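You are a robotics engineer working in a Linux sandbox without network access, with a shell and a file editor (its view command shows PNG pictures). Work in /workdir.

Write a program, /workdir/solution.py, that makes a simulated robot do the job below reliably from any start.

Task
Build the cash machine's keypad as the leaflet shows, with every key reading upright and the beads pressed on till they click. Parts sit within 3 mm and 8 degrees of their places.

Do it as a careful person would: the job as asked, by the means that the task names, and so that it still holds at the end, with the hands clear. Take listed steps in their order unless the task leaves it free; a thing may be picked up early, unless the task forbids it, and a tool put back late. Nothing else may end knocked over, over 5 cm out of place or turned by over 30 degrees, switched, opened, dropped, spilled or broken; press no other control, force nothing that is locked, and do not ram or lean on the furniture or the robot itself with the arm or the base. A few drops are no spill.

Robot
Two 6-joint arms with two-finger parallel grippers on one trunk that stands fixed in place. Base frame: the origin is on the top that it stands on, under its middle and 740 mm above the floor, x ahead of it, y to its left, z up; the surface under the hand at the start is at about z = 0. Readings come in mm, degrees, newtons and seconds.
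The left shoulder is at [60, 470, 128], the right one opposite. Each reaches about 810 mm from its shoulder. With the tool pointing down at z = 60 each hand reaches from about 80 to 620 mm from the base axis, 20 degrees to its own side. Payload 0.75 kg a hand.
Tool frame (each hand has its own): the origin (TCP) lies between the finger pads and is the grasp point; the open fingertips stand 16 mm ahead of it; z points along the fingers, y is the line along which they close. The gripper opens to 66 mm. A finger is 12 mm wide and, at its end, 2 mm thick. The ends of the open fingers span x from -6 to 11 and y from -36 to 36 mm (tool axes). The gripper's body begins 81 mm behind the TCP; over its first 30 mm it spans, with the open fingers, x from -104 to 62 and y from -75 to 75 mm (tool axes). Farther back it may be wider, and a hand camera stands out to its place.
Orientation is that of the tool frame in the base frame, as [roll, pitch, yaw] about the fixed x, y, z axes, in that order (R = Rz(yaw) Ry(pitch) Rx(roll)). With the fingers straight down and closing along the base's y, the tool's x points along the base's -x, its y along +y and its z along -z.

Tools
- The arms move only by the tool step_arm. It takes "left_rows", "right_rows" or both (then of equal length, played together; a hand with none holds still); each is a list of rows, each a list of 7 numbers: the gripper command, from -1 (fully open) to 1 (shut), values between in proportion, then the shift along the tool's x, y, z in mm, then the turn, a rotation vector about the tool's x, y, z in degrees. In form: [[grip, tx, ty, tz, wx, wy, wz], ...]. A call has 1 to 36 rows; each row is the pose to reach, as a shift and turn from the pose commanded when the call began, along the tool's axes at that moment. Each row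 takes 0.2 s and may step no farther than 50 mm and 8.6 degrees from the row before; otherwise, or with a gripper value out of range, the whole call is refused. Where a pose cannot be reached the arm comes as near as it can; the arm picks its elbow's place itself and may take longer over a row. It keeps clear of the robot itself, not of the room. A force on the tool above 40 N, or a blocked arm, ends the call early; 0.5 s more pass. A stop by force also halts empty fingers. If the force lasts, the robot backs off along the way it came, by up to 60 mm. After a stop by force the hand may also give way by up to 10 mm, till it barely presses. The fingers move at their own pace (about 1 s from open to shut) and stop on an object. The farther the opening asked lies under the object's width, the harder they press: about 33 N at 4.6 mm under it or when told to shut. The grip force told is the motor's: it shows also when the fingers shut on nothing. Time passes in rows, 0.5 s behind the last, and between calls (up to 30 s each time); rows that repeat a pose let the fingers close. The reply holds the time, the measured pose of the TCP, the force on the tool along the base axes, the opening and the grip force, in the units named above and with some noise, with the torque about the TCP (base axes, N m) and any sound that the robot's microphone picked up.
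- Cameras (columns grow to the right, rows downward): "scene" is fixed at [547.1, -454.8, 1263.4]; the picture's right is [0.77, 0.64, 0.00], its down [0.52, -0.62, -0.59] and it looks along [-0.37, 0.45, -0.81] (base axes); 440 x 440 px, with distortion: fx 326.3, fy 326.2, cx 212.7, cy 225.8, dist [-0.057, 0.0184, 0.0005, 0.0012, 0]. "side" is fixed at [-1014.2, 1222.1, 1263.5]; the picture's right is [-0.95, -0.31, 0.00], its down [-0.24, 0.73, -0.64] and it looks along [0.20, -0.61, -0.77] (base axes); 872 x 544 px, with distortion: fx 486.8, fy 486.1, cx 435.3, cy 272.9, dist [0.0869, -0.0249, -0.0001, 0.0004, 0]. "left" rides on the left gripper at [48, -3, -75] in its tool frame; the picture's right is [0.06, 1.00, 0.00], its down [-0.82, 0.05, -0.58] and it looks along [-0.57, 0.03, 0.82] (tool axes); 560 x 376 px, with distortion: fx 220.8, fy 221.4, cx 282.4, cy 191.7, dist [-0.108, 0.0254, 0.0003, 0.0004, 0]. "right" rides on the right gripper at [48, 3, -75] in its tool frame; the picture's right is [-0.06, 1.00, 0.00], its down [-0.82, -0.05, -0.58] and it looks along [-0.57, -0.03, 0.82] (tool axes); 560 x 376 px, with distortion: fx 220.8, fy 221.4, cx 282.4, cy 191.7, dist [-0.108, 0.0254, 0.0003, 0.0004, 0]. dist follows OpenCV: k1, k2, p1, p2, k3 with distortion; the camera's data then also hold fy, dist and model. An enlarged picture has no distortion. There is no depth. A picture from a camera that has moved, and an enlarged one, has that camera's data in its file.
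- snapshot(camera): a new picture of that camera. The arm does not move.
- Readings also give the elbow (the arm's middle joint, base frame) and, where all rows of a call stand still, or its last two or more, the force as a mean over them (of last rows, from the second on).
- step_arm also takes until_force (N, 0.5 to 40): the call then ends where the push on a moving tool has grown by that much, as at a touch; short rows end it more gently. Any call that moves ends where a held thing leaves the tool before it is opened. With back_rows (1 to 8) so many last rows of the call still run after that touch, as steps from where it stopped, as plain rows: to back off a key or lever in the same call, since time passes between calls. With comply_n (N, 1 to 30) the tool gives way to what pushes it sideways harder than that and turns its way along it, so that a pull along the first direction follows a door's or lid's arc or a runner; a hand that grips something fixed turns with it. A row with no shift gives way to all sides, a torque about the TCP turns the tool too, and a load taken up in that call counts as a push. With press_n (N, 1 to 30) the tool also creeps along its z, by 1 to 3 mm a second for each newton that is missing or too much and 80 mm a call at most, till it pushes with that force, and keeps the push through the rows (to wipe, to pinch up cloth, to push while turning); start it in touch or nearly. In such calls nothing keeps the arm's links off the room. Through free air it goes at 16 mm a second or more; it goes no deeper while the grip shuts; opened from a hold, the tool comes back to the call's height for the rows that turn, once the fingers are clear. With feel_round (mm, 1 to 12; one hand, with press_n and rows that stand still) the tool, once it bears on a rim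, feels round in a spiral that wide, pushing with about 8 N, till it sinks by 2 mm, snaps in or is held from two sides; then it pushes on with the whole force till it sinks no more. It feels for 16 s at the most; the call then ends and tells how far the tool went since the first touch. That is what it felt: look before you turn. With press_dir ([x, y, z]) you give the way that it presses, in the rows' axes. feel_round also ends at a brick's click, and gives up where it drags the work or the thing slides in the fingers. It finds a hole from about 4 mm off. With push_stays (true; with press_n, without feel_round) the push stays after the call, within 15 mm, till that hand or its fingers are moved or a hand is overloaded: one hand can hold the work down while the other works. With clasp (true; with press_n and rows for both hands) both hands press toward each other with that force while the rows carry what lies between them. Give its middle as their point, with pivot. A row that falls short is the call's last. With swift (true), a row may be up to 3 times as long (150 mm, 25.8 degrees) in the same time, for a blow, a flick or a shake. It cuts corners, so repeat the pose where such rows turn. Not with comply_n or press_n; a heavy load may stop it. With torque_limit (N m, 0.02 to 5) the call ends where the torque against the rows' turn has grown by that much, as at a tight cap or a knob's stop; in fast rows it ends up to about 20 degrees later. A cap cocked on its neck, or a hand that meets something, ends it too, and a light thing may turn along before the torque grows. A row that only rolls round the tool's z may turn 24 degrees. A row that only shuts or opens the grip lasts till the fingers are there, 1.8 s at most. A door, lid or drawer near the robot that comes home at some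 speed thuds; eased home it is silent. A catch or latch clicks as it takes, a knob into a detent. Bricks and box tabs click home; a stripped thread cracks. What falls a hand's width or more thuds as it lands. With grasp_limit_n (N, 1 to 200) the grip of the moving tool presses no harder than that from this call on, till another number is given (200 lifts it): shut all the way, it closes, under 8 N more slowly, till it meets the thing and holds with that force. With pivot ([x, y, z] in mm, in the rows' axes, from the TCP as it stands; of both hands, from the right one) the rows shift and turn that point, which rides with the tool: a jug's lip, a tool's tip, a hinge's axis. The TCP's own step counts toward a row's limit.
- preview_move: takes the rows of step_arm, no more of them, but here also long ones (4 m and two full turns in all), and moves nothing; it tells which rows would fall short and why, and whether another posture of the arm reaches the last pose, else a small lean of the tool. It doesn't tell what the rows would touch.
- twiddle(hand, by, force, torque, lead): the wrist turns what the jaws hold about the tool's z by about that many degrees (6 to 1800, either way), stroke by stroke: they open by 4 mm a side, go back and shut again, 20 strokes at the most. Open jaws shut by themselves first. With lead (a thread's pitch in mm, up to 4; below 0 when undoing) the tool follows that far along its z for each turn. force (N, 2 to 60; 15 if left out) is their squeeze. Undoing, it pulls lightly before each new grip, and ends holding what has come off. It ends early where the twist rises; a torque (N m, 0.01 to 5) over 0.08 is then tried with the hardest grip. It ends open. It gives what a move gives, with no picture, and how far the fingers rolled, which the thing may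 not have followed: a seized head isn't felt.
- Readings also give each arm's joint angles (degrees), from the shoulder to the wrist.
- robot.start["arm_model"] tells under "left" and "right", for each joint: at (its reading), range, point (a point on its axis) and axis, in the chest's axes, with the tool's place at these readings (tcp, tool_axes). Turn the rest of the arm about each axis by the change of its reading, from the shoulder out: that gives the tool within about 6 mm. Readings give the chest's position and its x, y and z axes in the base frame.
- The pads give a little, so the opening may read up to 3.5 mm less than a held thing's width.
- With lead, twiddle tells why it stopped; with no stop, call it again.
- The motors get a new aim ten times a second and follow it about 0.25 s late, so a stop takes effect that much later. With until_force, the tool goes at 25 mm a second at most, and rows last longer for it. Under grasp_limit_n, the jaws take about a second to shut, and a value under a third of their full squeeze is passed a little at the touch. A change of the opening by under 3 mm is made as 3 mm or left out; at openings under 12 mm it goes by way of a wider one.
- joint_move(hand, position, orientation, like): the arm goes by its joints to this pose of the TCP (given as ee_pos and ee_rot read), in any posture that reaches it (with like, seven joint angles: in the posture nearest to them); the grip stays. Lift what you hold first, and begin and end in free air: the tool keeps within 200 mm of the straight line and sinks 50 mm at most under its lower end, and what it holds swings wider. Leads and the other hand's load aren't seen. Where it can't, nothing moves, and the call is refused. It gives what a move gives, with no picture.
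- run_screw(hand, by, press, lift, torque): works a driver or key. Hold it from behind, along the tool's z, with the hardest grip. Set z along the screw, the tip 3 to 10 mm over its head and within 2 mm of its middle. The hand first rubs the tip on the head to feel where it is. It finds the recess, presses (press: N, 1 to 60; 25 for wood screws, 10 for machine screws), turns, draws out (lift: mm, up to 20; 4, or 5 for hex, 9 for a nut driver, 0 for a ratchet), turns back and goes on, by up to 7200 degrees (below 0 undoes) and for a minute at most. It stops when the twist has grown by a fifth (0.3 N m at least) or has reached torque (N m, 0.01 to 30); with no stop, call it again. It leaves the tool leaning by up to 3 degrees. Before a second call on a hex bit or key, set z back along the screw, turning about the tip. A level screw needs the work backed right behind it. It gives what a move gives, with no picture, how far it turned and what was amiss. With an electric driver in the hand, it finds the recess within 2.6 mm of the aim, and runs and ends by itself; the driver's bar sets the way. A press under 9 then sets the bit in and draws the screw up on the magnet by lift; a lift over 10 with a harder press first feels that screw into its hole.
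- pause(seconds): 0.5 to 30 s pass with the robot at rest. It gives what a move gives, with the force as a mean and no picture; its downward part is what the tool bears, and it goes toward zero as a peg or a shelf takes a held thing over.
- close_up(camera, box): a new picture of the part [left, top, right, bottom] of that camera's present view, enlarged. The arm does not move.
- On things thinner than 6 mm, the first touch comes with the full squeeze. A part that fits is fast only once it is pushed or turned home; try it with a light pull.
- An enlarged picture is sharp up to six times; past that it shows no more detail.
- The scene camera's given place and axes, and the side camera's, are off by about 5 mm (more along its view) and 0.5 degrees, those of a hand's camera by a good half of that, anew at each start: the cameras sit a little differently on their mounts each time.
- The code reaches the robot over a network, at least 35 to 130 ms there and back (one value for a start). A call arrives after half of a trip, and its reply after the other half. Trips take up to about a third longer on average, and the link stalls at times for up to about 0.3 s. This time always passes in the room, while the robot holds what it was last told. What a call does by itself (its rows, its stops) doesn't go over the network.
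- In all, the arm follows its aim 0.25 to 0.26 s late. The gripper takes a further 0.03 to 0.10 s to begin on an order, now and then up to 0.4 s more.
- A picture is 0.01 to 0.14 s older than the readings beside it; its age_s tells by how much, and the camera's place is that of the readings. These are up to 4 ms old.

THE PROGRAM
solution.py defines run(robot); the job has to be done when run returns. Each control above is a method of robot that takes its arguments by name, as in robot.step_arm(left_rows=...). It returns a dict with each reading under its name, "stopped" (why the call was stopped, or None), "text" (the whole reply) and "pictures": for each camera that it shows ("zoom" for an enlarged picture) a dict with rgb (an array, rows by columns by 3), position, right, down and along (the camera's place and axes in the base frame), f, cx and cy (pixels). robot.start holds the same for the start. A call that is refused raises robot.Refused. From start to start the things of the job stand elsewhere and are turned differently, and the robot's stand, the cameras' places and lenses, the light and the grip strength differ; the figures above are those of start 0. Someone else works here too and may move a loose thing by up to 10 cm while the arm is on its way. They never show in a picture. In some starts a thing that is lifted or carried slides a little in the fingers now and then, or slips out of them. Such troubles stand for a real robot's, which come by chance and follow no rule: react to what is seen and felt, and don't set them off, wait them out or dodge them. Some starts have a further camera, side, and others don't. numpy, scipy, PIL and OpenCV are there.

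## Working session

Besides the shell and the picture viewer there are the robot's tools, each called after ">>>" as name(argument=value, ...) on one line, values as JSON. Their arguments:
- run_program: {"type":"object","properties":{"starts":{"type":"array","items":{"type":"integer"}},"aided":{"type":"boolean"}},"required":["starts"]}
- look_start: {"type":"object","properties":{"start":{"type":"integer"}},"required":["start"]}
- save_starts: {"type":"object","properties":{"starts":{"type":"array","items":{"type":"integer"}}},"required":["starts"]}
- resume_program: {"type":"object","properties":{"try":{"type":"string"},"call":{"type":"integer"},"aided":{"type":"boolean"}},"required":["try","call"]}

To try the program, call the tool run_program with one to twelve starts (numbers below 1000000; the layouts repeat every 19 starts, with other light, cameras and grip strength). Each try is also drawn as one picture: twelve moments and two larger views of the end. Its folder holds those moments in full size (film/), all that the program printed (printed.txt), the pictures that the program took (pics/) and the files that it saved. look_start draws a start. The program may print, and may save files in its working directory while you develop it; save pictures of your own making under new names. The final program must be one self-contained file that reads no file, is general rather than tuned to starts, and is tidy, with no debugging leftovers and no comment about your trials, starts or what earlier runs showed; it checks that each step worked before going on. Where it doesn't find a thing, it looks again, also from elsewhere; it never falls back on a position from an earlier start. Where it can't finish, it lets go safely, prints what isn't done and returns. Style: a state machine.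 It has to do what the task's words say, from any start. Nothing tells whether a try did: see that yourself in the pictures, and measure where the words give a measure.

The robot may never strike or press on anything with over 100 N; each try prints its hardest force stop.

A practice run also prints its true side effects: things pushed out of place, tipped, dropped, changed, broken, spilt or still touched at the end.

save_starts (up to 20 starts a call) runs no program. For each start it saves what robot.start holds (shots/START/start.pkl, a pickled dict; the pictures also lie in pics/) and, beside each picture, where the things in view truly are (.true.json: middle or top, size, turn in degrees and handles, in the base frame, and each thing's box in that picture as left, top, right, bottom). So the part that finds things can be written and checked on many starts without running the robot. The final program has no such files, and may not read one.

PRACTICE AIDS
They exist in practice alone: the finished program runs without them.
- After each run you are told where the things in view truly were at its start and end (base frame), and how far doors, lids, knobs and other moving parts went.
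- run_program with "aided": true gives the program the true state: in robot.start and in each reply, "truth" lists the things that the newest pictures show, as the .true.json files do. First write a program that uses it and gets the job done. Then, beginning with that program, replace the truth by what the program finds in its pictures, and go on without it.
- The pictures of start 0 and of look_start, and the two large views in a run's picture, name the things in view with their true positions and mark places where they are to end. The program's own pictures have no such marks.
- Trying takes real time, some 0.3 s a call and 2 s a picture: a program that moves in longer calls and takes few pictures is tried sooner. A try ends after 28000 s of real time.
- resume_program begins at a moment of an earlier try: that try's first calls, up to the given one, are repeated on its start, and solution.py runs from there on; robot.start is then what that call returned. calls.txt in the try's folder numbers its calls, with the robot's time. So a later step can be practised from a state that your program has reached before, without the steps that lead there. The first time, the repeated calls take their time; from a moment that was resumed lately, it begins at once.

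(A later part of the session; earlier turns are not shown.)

```bash
cd /workdir; ls -la . src dev; wc -l src/*.py
```

```text
.:
total 44
drwxr-xr-x  9 agent agent 4096 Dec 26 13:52 .
drwxr-xr-x 22 root  root  4096 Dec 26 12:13 ..
drwxr-xr-x  3 agent agent 4096 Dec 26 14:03 dev
drwxr-xr-x  2 agent agent 4096 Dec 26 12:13 pics
drwxr-xr-x 38 agent agent 4096 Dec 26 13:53 runs
drwxr-xr-x 21 agent agent 4096 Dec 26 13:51 shots
-rw-r--r--  1 agent agent   67 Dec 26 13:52 solution.py
drwxr-xr-x  2 agent agent 4096 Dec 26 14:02 src
drwxr-xr-x  3 agent agent 4096 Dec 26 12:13 start0
drwxr-xr-x  2 agent agent 4096 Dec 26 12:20 v

dev:
total 172
drwxr-xr-x 3 agent agent  4096 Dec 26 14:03 .
drwxr-xr-x 9 agent agent  4096 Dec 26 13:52 ..
drwxr-xr-x 2 agent agent  4096 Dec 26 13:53 __pycache__
-rwxr-xr-x 1 agent agent   203 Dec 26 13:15 build.sh
-rw-r--r-- 1 agent agent 62086 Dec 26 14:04 core.py
-rw-r--r-- 1 agent agent  1153 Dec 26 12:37 cv.py
-rw-r--r-- 1 agent agent  1124 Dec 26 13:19 dbg.py
-rw-r--r-- 1 agent agent  4431 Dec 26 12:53 exp1.py
-rw-r--r-- 1 agent agent  1145 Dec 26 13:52 exp2.py
-rw-r--r-- 1 agent agent  1145 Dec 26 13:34 exp3.py
-rw-r--r-- 1 agent agent  2102 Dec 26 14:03 fc.py
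-rw-r--r-- 1 agent agent   385 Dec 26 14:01 lk.py
-rw-r--r-- 1 agent agent   916 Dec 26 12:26 mont.py
-rw-r--r-- 1 agent agent  2115 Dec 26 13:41 sv.py
-rw-r--r-- 1 agent agent  2115 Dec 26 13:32 t1.py
-rw-r--r-- 1 agent agent   385 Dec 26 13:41 t2.py
-rw-r--r-- 1 agent agent  1491 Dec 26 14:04 t3.py
-rw-r--r-- 1 agent agent  1880 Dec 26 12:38 t4.py
-rw-r--r-- 1 agent agent  1321 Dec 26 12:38 t5.py
-rw-r--r-- 1 agent agent  1047 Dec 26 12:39 t6.py
-rw-r--r-- 1 agent agent  2304 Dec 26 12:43 t7.py
-rw-r--r-- 1 agent agent  2029 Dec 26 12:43 t8.py
-rw-r--r-- 1 agent agent  2484 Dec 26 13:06 t9.py
-rw-r--r-- 1 agent agent  5508 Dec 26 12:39 vis.py
-rw-r--r-- 1 agent agent  4828 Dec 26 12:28 xl.py

src:
total 92
drwxr-xr-x 2 agent agent  4096 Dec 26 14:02 .
drwxr-xr-x 9 agent agent  4096 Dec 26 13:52 ..
-rw-r--r-- 1 agent agent  2054 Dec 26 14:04 a_geom.py
-rw-r--r-- 1 agent agent  2130 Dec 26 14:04 b_kin.py
-rw-r--r-- 1 agent agent  9499 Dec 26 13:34 c_view.py
-rw-r--r-- 1 agent agent 12603 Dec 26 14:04 d_arm.py
-rw-r--r-- 1 agent agent  7013 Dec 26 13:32 e_edges.py
-rw-r--r-- 1 agent agent  2745 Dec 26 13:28 f_parts.py
-rw-r--r-- 1 agent agent  5704 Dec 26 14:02 g_find.py
-rw-r--r-- 1 agent agent 13226 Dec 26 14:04 h_bench.py
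-rw-r--r-- 1 agent agent  4116 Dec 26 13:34 i_plan.py
-rw-r--r-- 1 agent agent  2991 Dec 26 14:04 j_hands.py
   79 src/a_geom.py
   48 src/b_kin.py
  215 src/c_view.py
  266 src/d_arm.py
  137 src/e_edges.py
   66 src/f_parts.py
  111 src/g_find.py
  260 src/h_bench.py
   67 src/i_plan.py
   72 src/j_hands.py
 1321 total
```

```bash
cd /workdir; cat src/a_geom.py src/b_kin.py src/c_view.py
```

```text
"""Builds the cardboard keypad: switch, stick, frame, beads and keys, in the leaflet's order."""
import itertools
import math
import re
from dataclasses import dataclass, field

import cv2
import numpy as np
from scipy.ndimage import gaussian_filter1d
from scipy.spatial.transform import Rotation

# ---------------------------------------------------------------- geometry (mm, degrees)

X, Y, Z = np.eye(3)


def turn(vector):
    """Rotation matrix of a rotation vector in degrees."""
    return cv2.Rodrigues(np.radians(np.asarray(vector, float)))[0]


def turn_of(matrix):
    """Rotation vector, in degrees, of a rotation matrix or a pose."""
    return Rotation.from_matrix(matrix[:3, :3]).as_rotvec(degrees=True)


def pose(place=(0, 0, 0), axes=None):
    result = np.eye(4)
    result[:3, 3] = place
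    if axes is not None:
        result[:3, :3] = axes
    return result


def flat(x, y, z, yaw=0.0):
    return pose((x, y, z), turn(Z * yaw))


def inverse(frame):
    return pose(-frame[:3, :3].T @ frame[:3, 3], frame[:3, :3].T)


def apply(frame, points):
    return np.asarray(points, float) @ frame[:3, :3].T + frame[:3, 3]


def nudged(frame, step):
    """The pose turned about its own origin by step[:3] and shifted by step[3:], in outer axes."""
    return pose(frame[:3, 3] + step[3:], turn(step[:3]) @ frame[:3, :3])


def step_to(goal, start):
    """The step for which nudged(start, step) is goal."""
    return np.r_[turn_of(goal[:3, :3] @ start[:3, :3].T), goal[:3, 3] - start[:3, 3]]


def shifted(frame, offset):
    return pose(frame[:3, 3] + offset, frame[:3, :3])


def norm(vector):
    return float(np.linalg.norm(vector))


def unit(vector):
    return vector / (np.linalg.norm(vector, axis=-1, keepdims=True) + 1e-12)


def angle(a, b):
    return math.degrees(math.acos(max(-1.0, min(1.0, float(unit(a) @ unit(b))))))


def yaw_of(frame):
    return math.degrees(math.atan2(frame[1, 0] - frame[0, 1], frame[0, 0] + frame[1, 1]))


def wrap(value, period=360.0):
    return (value + period / 2) % period - period / 2


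# ---------------------------------------------------------------- arm kinematics

SHOULDER = {"left": np.array([60.0, 470, 128]), "right": np.array([60.0, -470, 128])}
UPPER_ARM = np.array([60.0, 0, 300])
FOREARM = 300.0
HAND = 199.7
REACH = 597.0
JOINT_LOW = np.array([-120.0, -80, 5, -100, 12, -171])
JOINT_HIGH = np.array([120.0, 66, 165, 100, 122, 171])
WAIST_LIMIT = 75.0
FOLDED = 130.0
DOWN = np.diag([-1.0, 1, -1])
FLANGE = turn(Y * -90) @ DOWN


def links(side, q):
    """Axis and a point on it for each joint, and the tool's pose."""
    waist = turn(Z * q[0])
    elbow = SHOULDER[side] + waist @ turn(Y * q[1]) @ UPPER_ARM
    forearm = waist @ turn(Y * (q[1] + q[2] - 90))
    wrist = elbow + forearm[:, 0] * FOREARM
    rolled = forearm @ turn(X * q[3])
    axes = rolled @ turn(Y * q[4]) @ turn(X * q[5]) @ FLANGE
    joints = [(Z, SHOULDER[side]), (waist[:, 1], SHOULDER[side]), (waist[:, 1], elbow),
              (forearm[:, 0], wrist), (rolled[:, 1], wrist), (axes[:, 2], wrist)]
    return joints, pose(wrist + HAND * axes[:, 2], axes)


def tool_at(side, q):
    return links(side, q)[1]


def joints_for(side, tool):
    """Elbow-up joint angles for a tool pose, and how far the wrist is from the shoulder."""
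    wrist = tool[:3, 3] - HAND * tool[:3, 2] - SHOULDER[side]
    upper, stretch = norm(UPPER_ARM), norm(wrist)
    span = min(max(stretch, 20.0), upper + FOREARM - 1e-3)
    rise = math.degrees(math.atan2(wrist[2], math.hypot(wrist[0], wrist[1])))
    at_shoulder = math.degrees(math.acos((upper ** 2 + span ** 2 - FOREARM ** 2) / (2 * upper * span)))
    at_wrist = math.degrees(math.acos((FOREARM ** 2 + span ** 2 - upper ** 2) / (2 * FOREARM * span)))
    q0 = math.degrees(math.atan2(wrist[1], wrist[0]))
    q1 = 90 - rise - at_shoulder - math.degrees(math.atan2(UPPER_ARM[0], UPPER_ARM[2]))
    q2 = at_wrist - rise + 90 - q1
    m = (turn(Z * q0) @ turn(Y * (q1 + q2 - 90))).T @ tool[:3, :3] @ FLANGE.T
    wrist_angles = math.atan2(m[1, 0], -m[2, 0]), math.acos(max(-1.0, min(1.0, m[0, 0]))), math.atan2(m[0, 1], m[0, 2])
    return np.r_[q0, q1, q2, np.degrees(wrist_angles)], stretch


# ---------------------------------------------------------------- pictures

MAT_TOP = 8.0
GRID = 10.0


def camera_pose(picture):
    u, _, vt = np.linalg.svd(np.stack([picture["right"], picture["down"], picture["along"]], 1))
    return pose(picture["position"], u @ vt)


def blur(image, sigma):
    return cv2.GaussianBlur(image, (0, 0), sigma)


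def disc(radius):
    size = 2 * max(1, int(round(radius))) + 1
    return cv2.getStructuringElement(cv2.MORPH_ELLIPSE, (size, size))


def morph(mask, operation, radius):
    return cv2.morphologyEx(mask.astype(np.uint8), operation, disc(radius)) > 0


def lookup(image, uv, outside=0.0):
    """Bilinear samples of an image at pixel positions of any shape."""
    points = np.asarray(uv, np.float32).reshape(-1, 2)
    count = len(points)
    padded = np.zeros((count // 512 + 1, 512, 2), np.float32)
    padded.reshape(-1, 2)[:count] = points
    values = cv2.remap(image, padded, None, cv2.INTER_LINEAR, borderValue=(outside,) * 4)
    return values.reshape(-1, *image.shape[2:])[:count].reshape(*np.shape(uv)[:-1], *image.shape[2:])


class View:
    """A picture, the best known pose of its camera, and the pixels that the hand hides."""

    def __init__(self, picture, camera):
        self.rgb = picture["rgb"].astype(np.float32)
        self.shape = self.rgb.shape[:2]
        self.focal = np.array([picture["f"], picture.get("fy", picture["f"])])
        self.centre = np.array([picture["cx"], picture["cy"]]) - 0.5
        self.lens = np.array(picture.get("dist", np.zeros(5)), float)
        self.camera = camera
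        self.hidden = np.zeros(self.shape, bool)
        self.registered = False
        self._cache = {}

    @property
    def eye(self):
        return self.camera[:3, 3]

    def local(self, points):
        return (np.asarray(points, float) - self.eye) @ self.camera[:3, :3]

    def project(self, points):
        local = self.local(points)
        xy = local[..., :2] / np.maximum(local[..., 2:], 1e-3)
        if self.lens.any():
            k1, k2, p1, p2, _ = self.lens
            x, y = np.moveaxis(np.clip(xy, -4, 4), -1, 0)
            r2 = x * x + y * y
            bend = 1 + k1 * r2 + k2 * r2 * r2
            xy = np.stack([x * bend + 2 * p1 * x * y + p2 * (r2 + 2 * x * x),
                           y * bend + p1 * (r2 + 2 * y * y) + 2 * p2 * x * y], -1)
        return xy * self.focal + self.centre

    def rays(self, uv):
        """Camera-frame rays, with z = 1, through pixels."""
        uv = np.asarray(uv, float)
        matrix = np.array([[self.focal[0], 0, self.centre[0]], [0, self.focal[1], self.centre[1]], [0, 0, 1]])
        xy = cv2.undistortPointsIter(uv.reshape(-1, 1, 2), matrix, self.lens, None, None, (3, 20, 1e-6))
        return np.concatenate([xy.reshape(uv.shape), np.ones(uv.shape[:-1] + (1,))], -1)

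    def on_level(self, uv, height):
        """Where the rays through pixels meet a level plane."""
        rays = self.rays(uv) @ self.camera[:3, :3].T
        return self.eye + rays * ((height - self.eye[2]) / np.minimum(rays[..., 2:], -1e-3))

    def scale(self, point):
        """Pixels per millimetre at a point."""
        return self.focal[0] / max(self.local(point)[2], 20.0)

    def free(self, uv, border=2):
        """Whether pixels lie in the picture and are not hidden."""
        inside = (uv >= border).all(-1) & (uv < np.array(self.shape[::-1]) - 1 - border).all(-1)
        column, row = np.moveaxis(np.where(inside[..., None], uv + 0.5, 0).astype(int), -1, 0)
        return inside & ~self.hidden[row, column]

    def cover(self, *hulls):
        """Mask of the pixels that convex bodies cover."""
        mask = np.zeros(self.shape, np.uint8)
        for points in hulls:
            local = self.local(points)
            points = points[local[:, 2] > 0.3 * np.linalg.norm(local, axis=1)]
            if len(points) > 2:
                uv = np.clip(self.project(points), -4000, 4000)
                cv2.fillConvexPoly(mask, cv2.convexHull(np.round(uv).astype(np.int32)), 1)
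        return mask > 0

    def _cached(self, name, make):
        if name not in self._cache:
            self._cache[name] = make()
        return self._cache[name]

    @property
    def log(self):
        return self._cached("log", lambda: np.log(self.rgb + 6))

    @property
    def grey(self):
        return self._cached("grey", lambda: self.log @ np.float32([0.4, 0.45, 0.15]))

    @property
    def colours(self):
        return self._cached("colours", lambda: Colours(self.rgb))


class Colours:
    """Masks of the colours on the bench, from the red and blue shares of each pixel."""

    def __init__(self, rgb):
        smooth = blur(rgb, 0.9)
        logs = np.log(smooth + 3)
        red, blue = logs[..., 0] - logs[..., 1], logs[..., 2] - logs[..., 1]
        self.light = smooth.max(-1)
        self.warmth = red - blue
        self.mat = (red < -0.15) & (blue < -0.08) & (blue > -0.6) & (self.warmth < 0.25)
        self.lime = (red < 0.0) & (blue < -0.7)
        self.red = (red > 0.6) & (blue > -0.5 * red - 0.15)
        self.orange = (red > 0.45) & (blue < -0.5 * red - 0.3) & ~self.red
        self.yellow = (red > 0.1) & (red < 0.48) & (blue < -0.76)
        self.warm = (self.warmth > np.where(self.light > 250, 0.27, 0.42)) & ~self.mat
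        self.grey = (np.abs(self.warmth - 0.1) < 0.24) & (red > -0.15)
        self.black = (red > -0.15) & (self.light < 0.3 * np.percentile(self.light[::4, ::4], 80))


def grid_pose(view):
    """Camera pose that makes the mat's ruling square, its covariance, and where the heavy lines are."""
    mat = morph(view.colours.mat & ~view.hidden, cv2.MORPH_ERODE, 2)
    if mat.sum() < 2500:
        return None
    light, weight = np.log(view.rgb.sum(2) + 10), mat.astype(np.float32)
    sigma = float(np.clip(view.focal[0] * 2 / max(view.eye[2], 60), 1.5, 6))
    relief = np.clip(light - blur(light * weight, sigma) / (blur(weight, sigma) + 1e-4), -0.12, 0.3)
    rows, columns = np.nonzero(mat)
    chosen = np.random.default_rng(0).permutation(len(rows))[:30000]
    rows, columns = rows[chosen], columns[chosen]
    rays, relief = view.rays(np.c_[columns, rows]), relief[rows, columns]
    camera = view.camera
    for absolute in (False,) * 4 + (True,) * 3:
        world = rays @ camera[:3, :3].T
        sink = np.maximum(-world[:, 2], 1e-3)
        depth = (camera[2, 3] - MAT_TOP) / sink
        sharp = depth / view.focal[0] * np.linalg.norm(world, axis=1) / sink < 2.6
        if sharp.sum() < 1500:
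            return None
        spots = (camera[:2, 3] + world[:, :2] * depth[:, None])[sharp]
        design, misses, trust = _grid_equations(camera, spots, relief[sharp], absolute)
        if len(misses) < 100:
            return None
        weights = trust ** 2
        for spread in (2.0, 1.0, 0.5, 0.3, 0.3):
            normal = design.T @ (design * weights[:, None]) + np.diag([0.3] * 3 + [1e-3, 1e-3, 1e-2])
            step = np.linalg.solve(normal, design.T @ (weights * misses))
            left = misses - design @ step
            weights = trust ** 2 / (1 + (left / spread) ** 2) ** 2
        camera = nudged(camera, step)
    if np.mean(np.abs(left) < 0.5) < 0.75:
        return None
    heavy = []
    for values in spots.T:
        line = np.round(values / GRID)
        near = np.abs(values - GRID * line) < 1
        index = line[near].astype(int) % 5
        strength = np.bincount(index, relief[sharp][near], 5) / (np.bincount(index, None, 5) + 20)
        second, best = np.sort(strength)[-2:]
        heavy.append(GRID * np.argmax(strength) if second < 0.85 * best else None)
    return camera, 70 * np.linalg.inv(normal), heavy


def _grid_equations(camera, spots, relief, absolute):
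    """Linear equations for a camera step from the local phase of the ruling in 5 mm cells."""
    cells = ((spots - spots.min(0)) / 5).astype(int)
    shape = cells.max(0) + 1
    index = cells[:, 0] * shape[1] + cells[:, 1]

    def gather(values):
        sums = np.bincount(index, values, shape.prod()).reshape(shape)
        return cv2.GaussianBlur(sums, (0, 0), 1.5, borderType=cv2.BORDER_CONSTANT)

    wave = 2 * np.pi / GRID
    count = gather(np.ones(len(relief))) + 1e-6
    noise = np.sqrt(gather(relief ** 2) / 28 + 1e-9)
    arm = np.stack([gather(spots[:, 0]) / count, gather(spots[:, 1]) / count, np.full(shape, MAT_TOP)], -1)
    arm -= camera[:3, 3]
    motion = np.stack([np.radians(np.cross(axis, arm)) for axis in np.eye(3)]
                      + [np.broadcast_to(axis, arm.shape) for axis in np.eye(3)], -1)
    equations = []
    for axis in range(2):
        phasor = gather(relief * np.cos(wave * spots[:, axis])) + 1j * gather(relief * np.sin(wave * spots[:, axis]))
        clear = np.minimum(np.abs(phasor) / noise, 8) * (count > 5)
        slope = motion[..., axis, :] - motion[..., 2, :] * arm[..., axis, None] / arm[..., 2:]
        if absolute:
            use = clear > 2.5
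            mean = np.angle((phasor / np.abs(phasor + 1e-12) * clear ** 2)[use].sum())
            equations.append((slope[use], -(np.angle(phasor * np.exp(-1j * mean))[use] + mean) / wave, clear[use]))
            continue
        for a, b in ((np.s_[2:, :], np.s_[:-2, :]), (np.s_[:, 2:], np.s_[:, :-2])):
            both = np.minimum(clear[a], clear[b])
            use = both > 2.5
            equations.append(((slope[a] - slope[b])[use], -np.angle(phasor[a] * phasor[b].conj())[use] / wave, both[use]))
    return [np.concatenate(column) for column in zip(*equations)]
```

```bash
cd /workdir; cat src/d_arm.py
```

```text
# ---------------------------------------------------------------- the hand's shape (tool frame)

TIP = 16.0
TIP_OFFSET = 2.5
FULL_OPENING = 66.0


def finger_section(back):
    """Least and greatest x, inner face and outer face of a finger, so far behind its tip."""
    return -min(5 + 0.36 * back, 30), 5 + 0.2 * back, 0.1 * back, 1.7 + 0.45 * back


def box_points(low, high, spacing):
    """Points on the faces of a box."""
    ticks = [np.linspace(a, b, int((b - a) / spacing) + 2) for a, b in zip(low, high)]
    points = np.stack(np.meshgrid(*ticks), -1).reshape(-1, 3)
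    return points[((points == low) | (points == high)).any(1)]


def finger_points(opening, backs):
    points = []
    for back in backs:
        low, high, inner, outer = finger_section(back)
        points += [(x, sign * (opening / 2 + y), TIP - back) for x in np.linspace(low, high, 5)
                   for y in (inner, (inner + outer) / 2, outer) for sign in (-1, 1)]
    return np.array(points)


HAND_BODY = np.concatenate([
    box_points((-28, -80, -105), (28, 80, -72), 18), box_points((28, -24, -100), (62, 24, -62), 18),
    box_points((-108, -24, -135), (-55, 24, -90), 18), box_points((-35, -40, -230), (35, 40, -105), 40)])


def finger_mask(view, mount, opening, margin=1.5):
    """Pixels of a hand camera that its own fingers hide."""
    height, width = view.shape
    pixels = np.stack(np.meshgrid(np.arange(1.5, width, 4), np.arange(1.5, height, 4)), -1)
    rays = (view.rays(pixels) @ mount[:3, :3].T).astype(np.float32)
    slopes = rays[..., :2] / np.maximum(rays[..., 2:], 0.02)
    mask = np.zeros(pixels.shape[:2], bool)
    for back in np.r_[-margin, 0:20:1.0, 20:88:2.0]:
        low, high, inner, outer = finger_section(max(back, 0))
        x, y = np.moveaxis(mount[:2, 3] + slopes * (TIP - back - mount[2, 3]), -1, 0)
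        across = np.abs(y) - opening / 2
        outer += 3 * max(back - 44, 0)
        mask |= (x > low - margin) & (x < high + margin) & (across > inner - margin) & (across < outer + margin)
    return cv2.resize(mask.astype(np.uint8), (width, height), interpolation=cv2.INTER_NEAREST) > 0


# ---------------------------------------------------------------- arms

class Calibration:
    """Kalman filter for how far a tool truly is from its reading; smooth in the arm's posture."""

    SPREAD = np.array([3.0] * 6 + [6.0] * 3 + [3.0] * 3 + [4.0] * 3 + [0.4] * 3 + [0.2] * 2 + [2.0] * 2 + [0.7] * 4)
    LOCAL = np.array([0.08, 0.08, 0.08, 0.5, 0.5, 0.5])

    def __init__(self, side):
        self.side = side
        self.state = np.zeros(len(self.SPREAD) + 6)
        self.covariance = np.diag(np.r_[self.SPREAD, self.LOCAL] ** 2)
        self.last = np.zeros(6)

    def _terms(self, reading):
        """Effect of each error source on the tool, the posture, and how much of the last local error holds."""
        q = joints_for(self.side, reading)[0]
        joints, tool = links(self.side, q)
        place, axes = tool[:3, 3], tool[:3, :3]
        shoulder, elbow, wrist = joints[1][1], joints[2][1], joints[3][1]
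        spin_axes = np.array([axis for axis, _ in joints] + list(axes.T) + [X, Y])
        pivots = np.array([point for _, point in joints] + [place] * 3 + [shoulder] * 2)
        spins = np.c_[spin_axes, np.radians(np.cross(spin_axes, place - pivots))]
        ways = np.concatenate([np.eye(3), axes.T, turn(Z * q[0]).T, unit(np.array([elbow - shoulder, wrist - elbow]))])
        slides = np.c_[np.zeros_like(ways), ways]
        load = (np.cross(0.6 * place + 0.4 * wrist - pivots[1:5], -Z) * spin_axes[1:5]).sum(1) / 300
        kept = math.exp(-norm((q - self.last) * [1, 1, 1, 1, 1, 0.4]) / 40)
        return np.concatenate([spins[:6], slides[:9], spins[6:], slides[9:], spins[1:5] * load[:, None]]).T, q, kept

    def error(self, reading):
        terms, _, kept = self._terms(reading)
        return terms @ self.state[:-6] + kept * self.state[-6:]

    def true(self, reading):
        return nudged(reading, self.error(reading))

    def reading_for(self, tool, rounds=3):
        reading = tool
        for _ in range(rounds):
            reading = nudged(tool, -self.error(reading))
        return reading

    def doubt(self, reading):
        """Covariance of true(reading)."""
        terms, _, kept = self._terms(reading)
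        design = np.c_[terms, kept * np.eye(6)]
        return design @ self.covariance @ design.T + np.diag(self.LOCAL ** 2 * (1 - kept ** 2))

    def loosen(self):
        self.covariance += np.diag(np.r_[0.3 * self.SPREAD, self.LOCAL] ** 2)

    def learn(self, reading, tool, covariance):
        terms, self.last, kept = self._terms(reading)
        fade = np.r_[np.ones(len(self.SPREAD)), np.full(6, kept)]
        self.state *= fade
        self.covariance *= np.outer(fade, fade)
        self.covariance[-6:, -6:] += np.diag(self.LOCAL ** 2 * (1 - kept ** 2) + (0.2 * self.LOCAL) ** 2)
        design = np.c_[terms, np.eye(6)]
        gain = self.covariance @ design.T @ np.linalg.inv(design @ self.covariance @ design.T + covariance)
        self.state += gain @ (step_to(tool, reading) - design @ self.state)
        self.covariance -= gain @ design @ self.covariance
        self.covariance = (self.covariance + self.covariance.T) / 2


def moved_covariance(covariance, offset):
    """Covariance of a pose step, taken about a point so far from the one it was given for."""
    change = np.eye(6)
    change[3:, :3] = np.radians(np.cross(np.eye(3), offset)).T
    return change @ covariance @ change.T


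class Trouble(Exception):
    """A step did not work out."""


class Arm:
    """One arm with its gripper and camera. Poses are true ones unless they are called readings."""

    def __init__(self, robot, side):
        self.robot, self.side = robot, side
        self.sign = 1 if side == "left" else -1
        self.calibration = Calibration(side)
        self.note(robot.pause(seconds=1))
        self.aim = self.q.copy()
        self.grip = -1.0
        picture = robot.snapshot(camera=side)["pictures"][side]
        self.mount = shifted(inverse(self.reading) @ camera_pose(picture), -TIP_OFFSET * X)
        self.mounted = False
        self.lens = View(picture, np.eye(4))

    def note(self, reply):
        axes = Rotation.from_euler("xyz", reply[self.side + "_ee_rot"], degrees=True).as_matrix()
        self.reading = pose(reply[self.side + "_ee_pos"], axes)
        self.q = joints_for(self.side, self.reading)[0]
        self.opening = reply[self.side + "_gripper_width"]
        self.force = np.array(reply[self.side + "_ft_force"])
        self.text = reply["text"]
        self.given_mount = None

    @property
    def tool(self):
        return self.calibration.true(self.reading)

    def joints(self, tool, rounds=3):
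        return joints_for(self.side, self.calibration.reading_for(tool, rounds))

    def room(self, q, stretch):
        """Degrees (or the like) that a posture keeps from the arm's limits; negative beyond them."""
        return min((q - JOINT_LOW).min(), (JOINT_HIGH - q).min(), WAIST_LIMIT + self.sign * q[0], (REACH - stretch) / 3)

    def rows(self, aims):
        origin = inverse(tool_at(self.side, self.aim))
        steps = [origin @ tool_at(self.side, q) for q in aims]
        return {self.side + "_rows": [[float(v) for v in (self.grip, *step[:3, 3], *turn_of(step))] for step in steps]}

    def clears_foot(self, path):
        """Whether the robot lets the arm run a joint path, which is in doubt where the arm is folded up."""
        if max(q[2] for q in path) < FOLDED:
            return True
        lead_in = list(np.linspace(self.aim, path[0], 5)[1:-1])
        samples = [path[int(k)] for k in np.linspace(0, len(path) - 1, min(len(path), 24))]
        text = self.robot.preview_move(**self.rows(lead_in + samples))["text"]
        return all(int(row) <= len(lead_in) for row in re.findall(r"\d+", text.split("(")[0]))

    def send(self, aims, **options):
        """Plays joint aims as rows. Returns whether they were cut short."""
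        for first in range(0, len(aims), 20):
            chunk = aims[first:first + 20]
            reply = self.robot.step_arm(**self.rows(chunk), **options)
            self.note(reply)
            self.aim = chunk[-1].copy()
            if reply["stopped"] or "out of reach" in self.text:
                self.aim = self.q.copy()
                return True
        return False

    def with_lead(self, path):
        """Aims that run ahead of a joint path by the play that friction gives each joint."""
        play = np.array([0.13, 0.0, 0.3, 0.12, 0.2, 0.13])
        side, previous, aims = np.zeros(6), self.q, []
        for q in path:
            play[1] = 0.55 + 0.01 * max(q[1], 0)
            side = np.clip(side + (q - previous) / [0.05, 0.06, 0.07, 0.12, 0.12, 0.2], -1, 1)
            aims.append(q + play * side)
            previous = q
        return aims

    def paced(self, path, speed):
        """A joint path from the present posture, resampled into rows that start and end gently."""
        path = np.array([self.q, *path])
        tools = [tool_at(self.side, q) for q in path]
        steps = np.array([step_to(b, a) for a, b in zip(tools, tools[1:])])
        rows = np.maximum(np.linalg.norm(steps[:, 3:], axis=1) / speed, np.linalg.norm(steps[:, :3], axis=1) / 5.8)
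        marks = np.r_[0, np.cumsum(rows + 1e-6)]
        pace = np.ones(int(marks[-1]) + 2)
        pace[[0, -1]] = 0.5
        ticks = np.cumsum(pace) / pace.sum() * marks[-1]
        return list(np.array([np.interp(ticks, marks, column) for column in path.T]).T)

    def follow(self, path, speed):
        """Runs a joint path through free air and ends with every joint slack in its play."""
        aims = self.with_lead(self.paced(path, speed))
        if self.send(self.bridged(aims + [aims[-1], path[-1]])):
            raise Trouble("a move of the %s arm was cut short" % self.side)
        self.aim += 0.5 * (self.q - self.aim)

    def bridged(self, aims):
        """The aims, led in from the present one if that lies far off, as after a push."""
        gap = step_to(tool_at(self.side, aims[0]), tool_at(self.side, self.aim))
        count = int(max(norm(gap[3:]) / 40, norm(gap[:3]) / 7)) + 1
        return [self.aim + (aims[0] - self.aim) * k / count for k in range(1, count)] + aims

    def line(self, goal):
        """Joint path of a straight move."""
        start, end = self.reading, self.calibration.reading_for(goal)
        step = step_to(end, start)
        count = int(max(norm(step[3:]) / 10, norm(step[:3]) / 5)) + 1
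        return [joints_for(self.side, nudged(start, step * k / count))[0] for k in range(1, count + 1)]

    def slide(self, goal, speed=10.0):
        self.follow(self.line(goal), speed)

    def settle(self, goal, sideways=0.6, height=1.2, tries=4, speed=6.0):
        """Repeats short moves until the fingertips are at the goal; returns whether they are."""
        for attempt in range(tries + 1):
            miss = step_to(goal @ pose(Z * TIP), self.tool @ pose(Z * TIP))
            if norm(miss[3:5]) < sideways and abs(miss[5]) < height and norm(miss[:3]) < 0.8:
                return True
            if attempt < tries:
                self.slide(goal, speed)
        return False

    def set_opening(self, opening, **options):
        self.grip = float(np.clip(1 - 2 * opening / FULL_OPENING, -1, 1))
        self.send([self.aim, self.aim], **options)

    def picture(self, around=None, radius=0.0):
        """A picture of the hand's camera; enlarged to a ball of that radius if a point is given."""
        if around is None:
            picture = self.robot.snapshot(camera=self.side)["pictures"][self.side]
        else:
            self.lens.camera = self.tool @ self.mount
            height, width = self.lens.shape
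            half = float(np.clip(radius * self.lens.scale(around), height / 12, height / 2 - 1))
            half = np.array([half * width / height, half])
            middle = np.clip(self.lens.project(around), half, np.array([width, height]) - half)
            box = [int(round(value)) for value in (*(middle - half), *(middle + half))]
            picture = self.robot.close_up(camera=self.side, box=box)["pictures"]["zoom"]
        if self.given_mount is None:
            self.given_mount = inverse(self.reading) @ camera_pose(picture)
        self.reading = camera_pose(picture) @ inverse(self.given_mount)
        self.q = joints_for(self.side, self.reading)[0]
        view = View(picture, self.tool @ self.mount)
        view.hidden = finger_mask(view, self.mount, self.opening)
        return view
```

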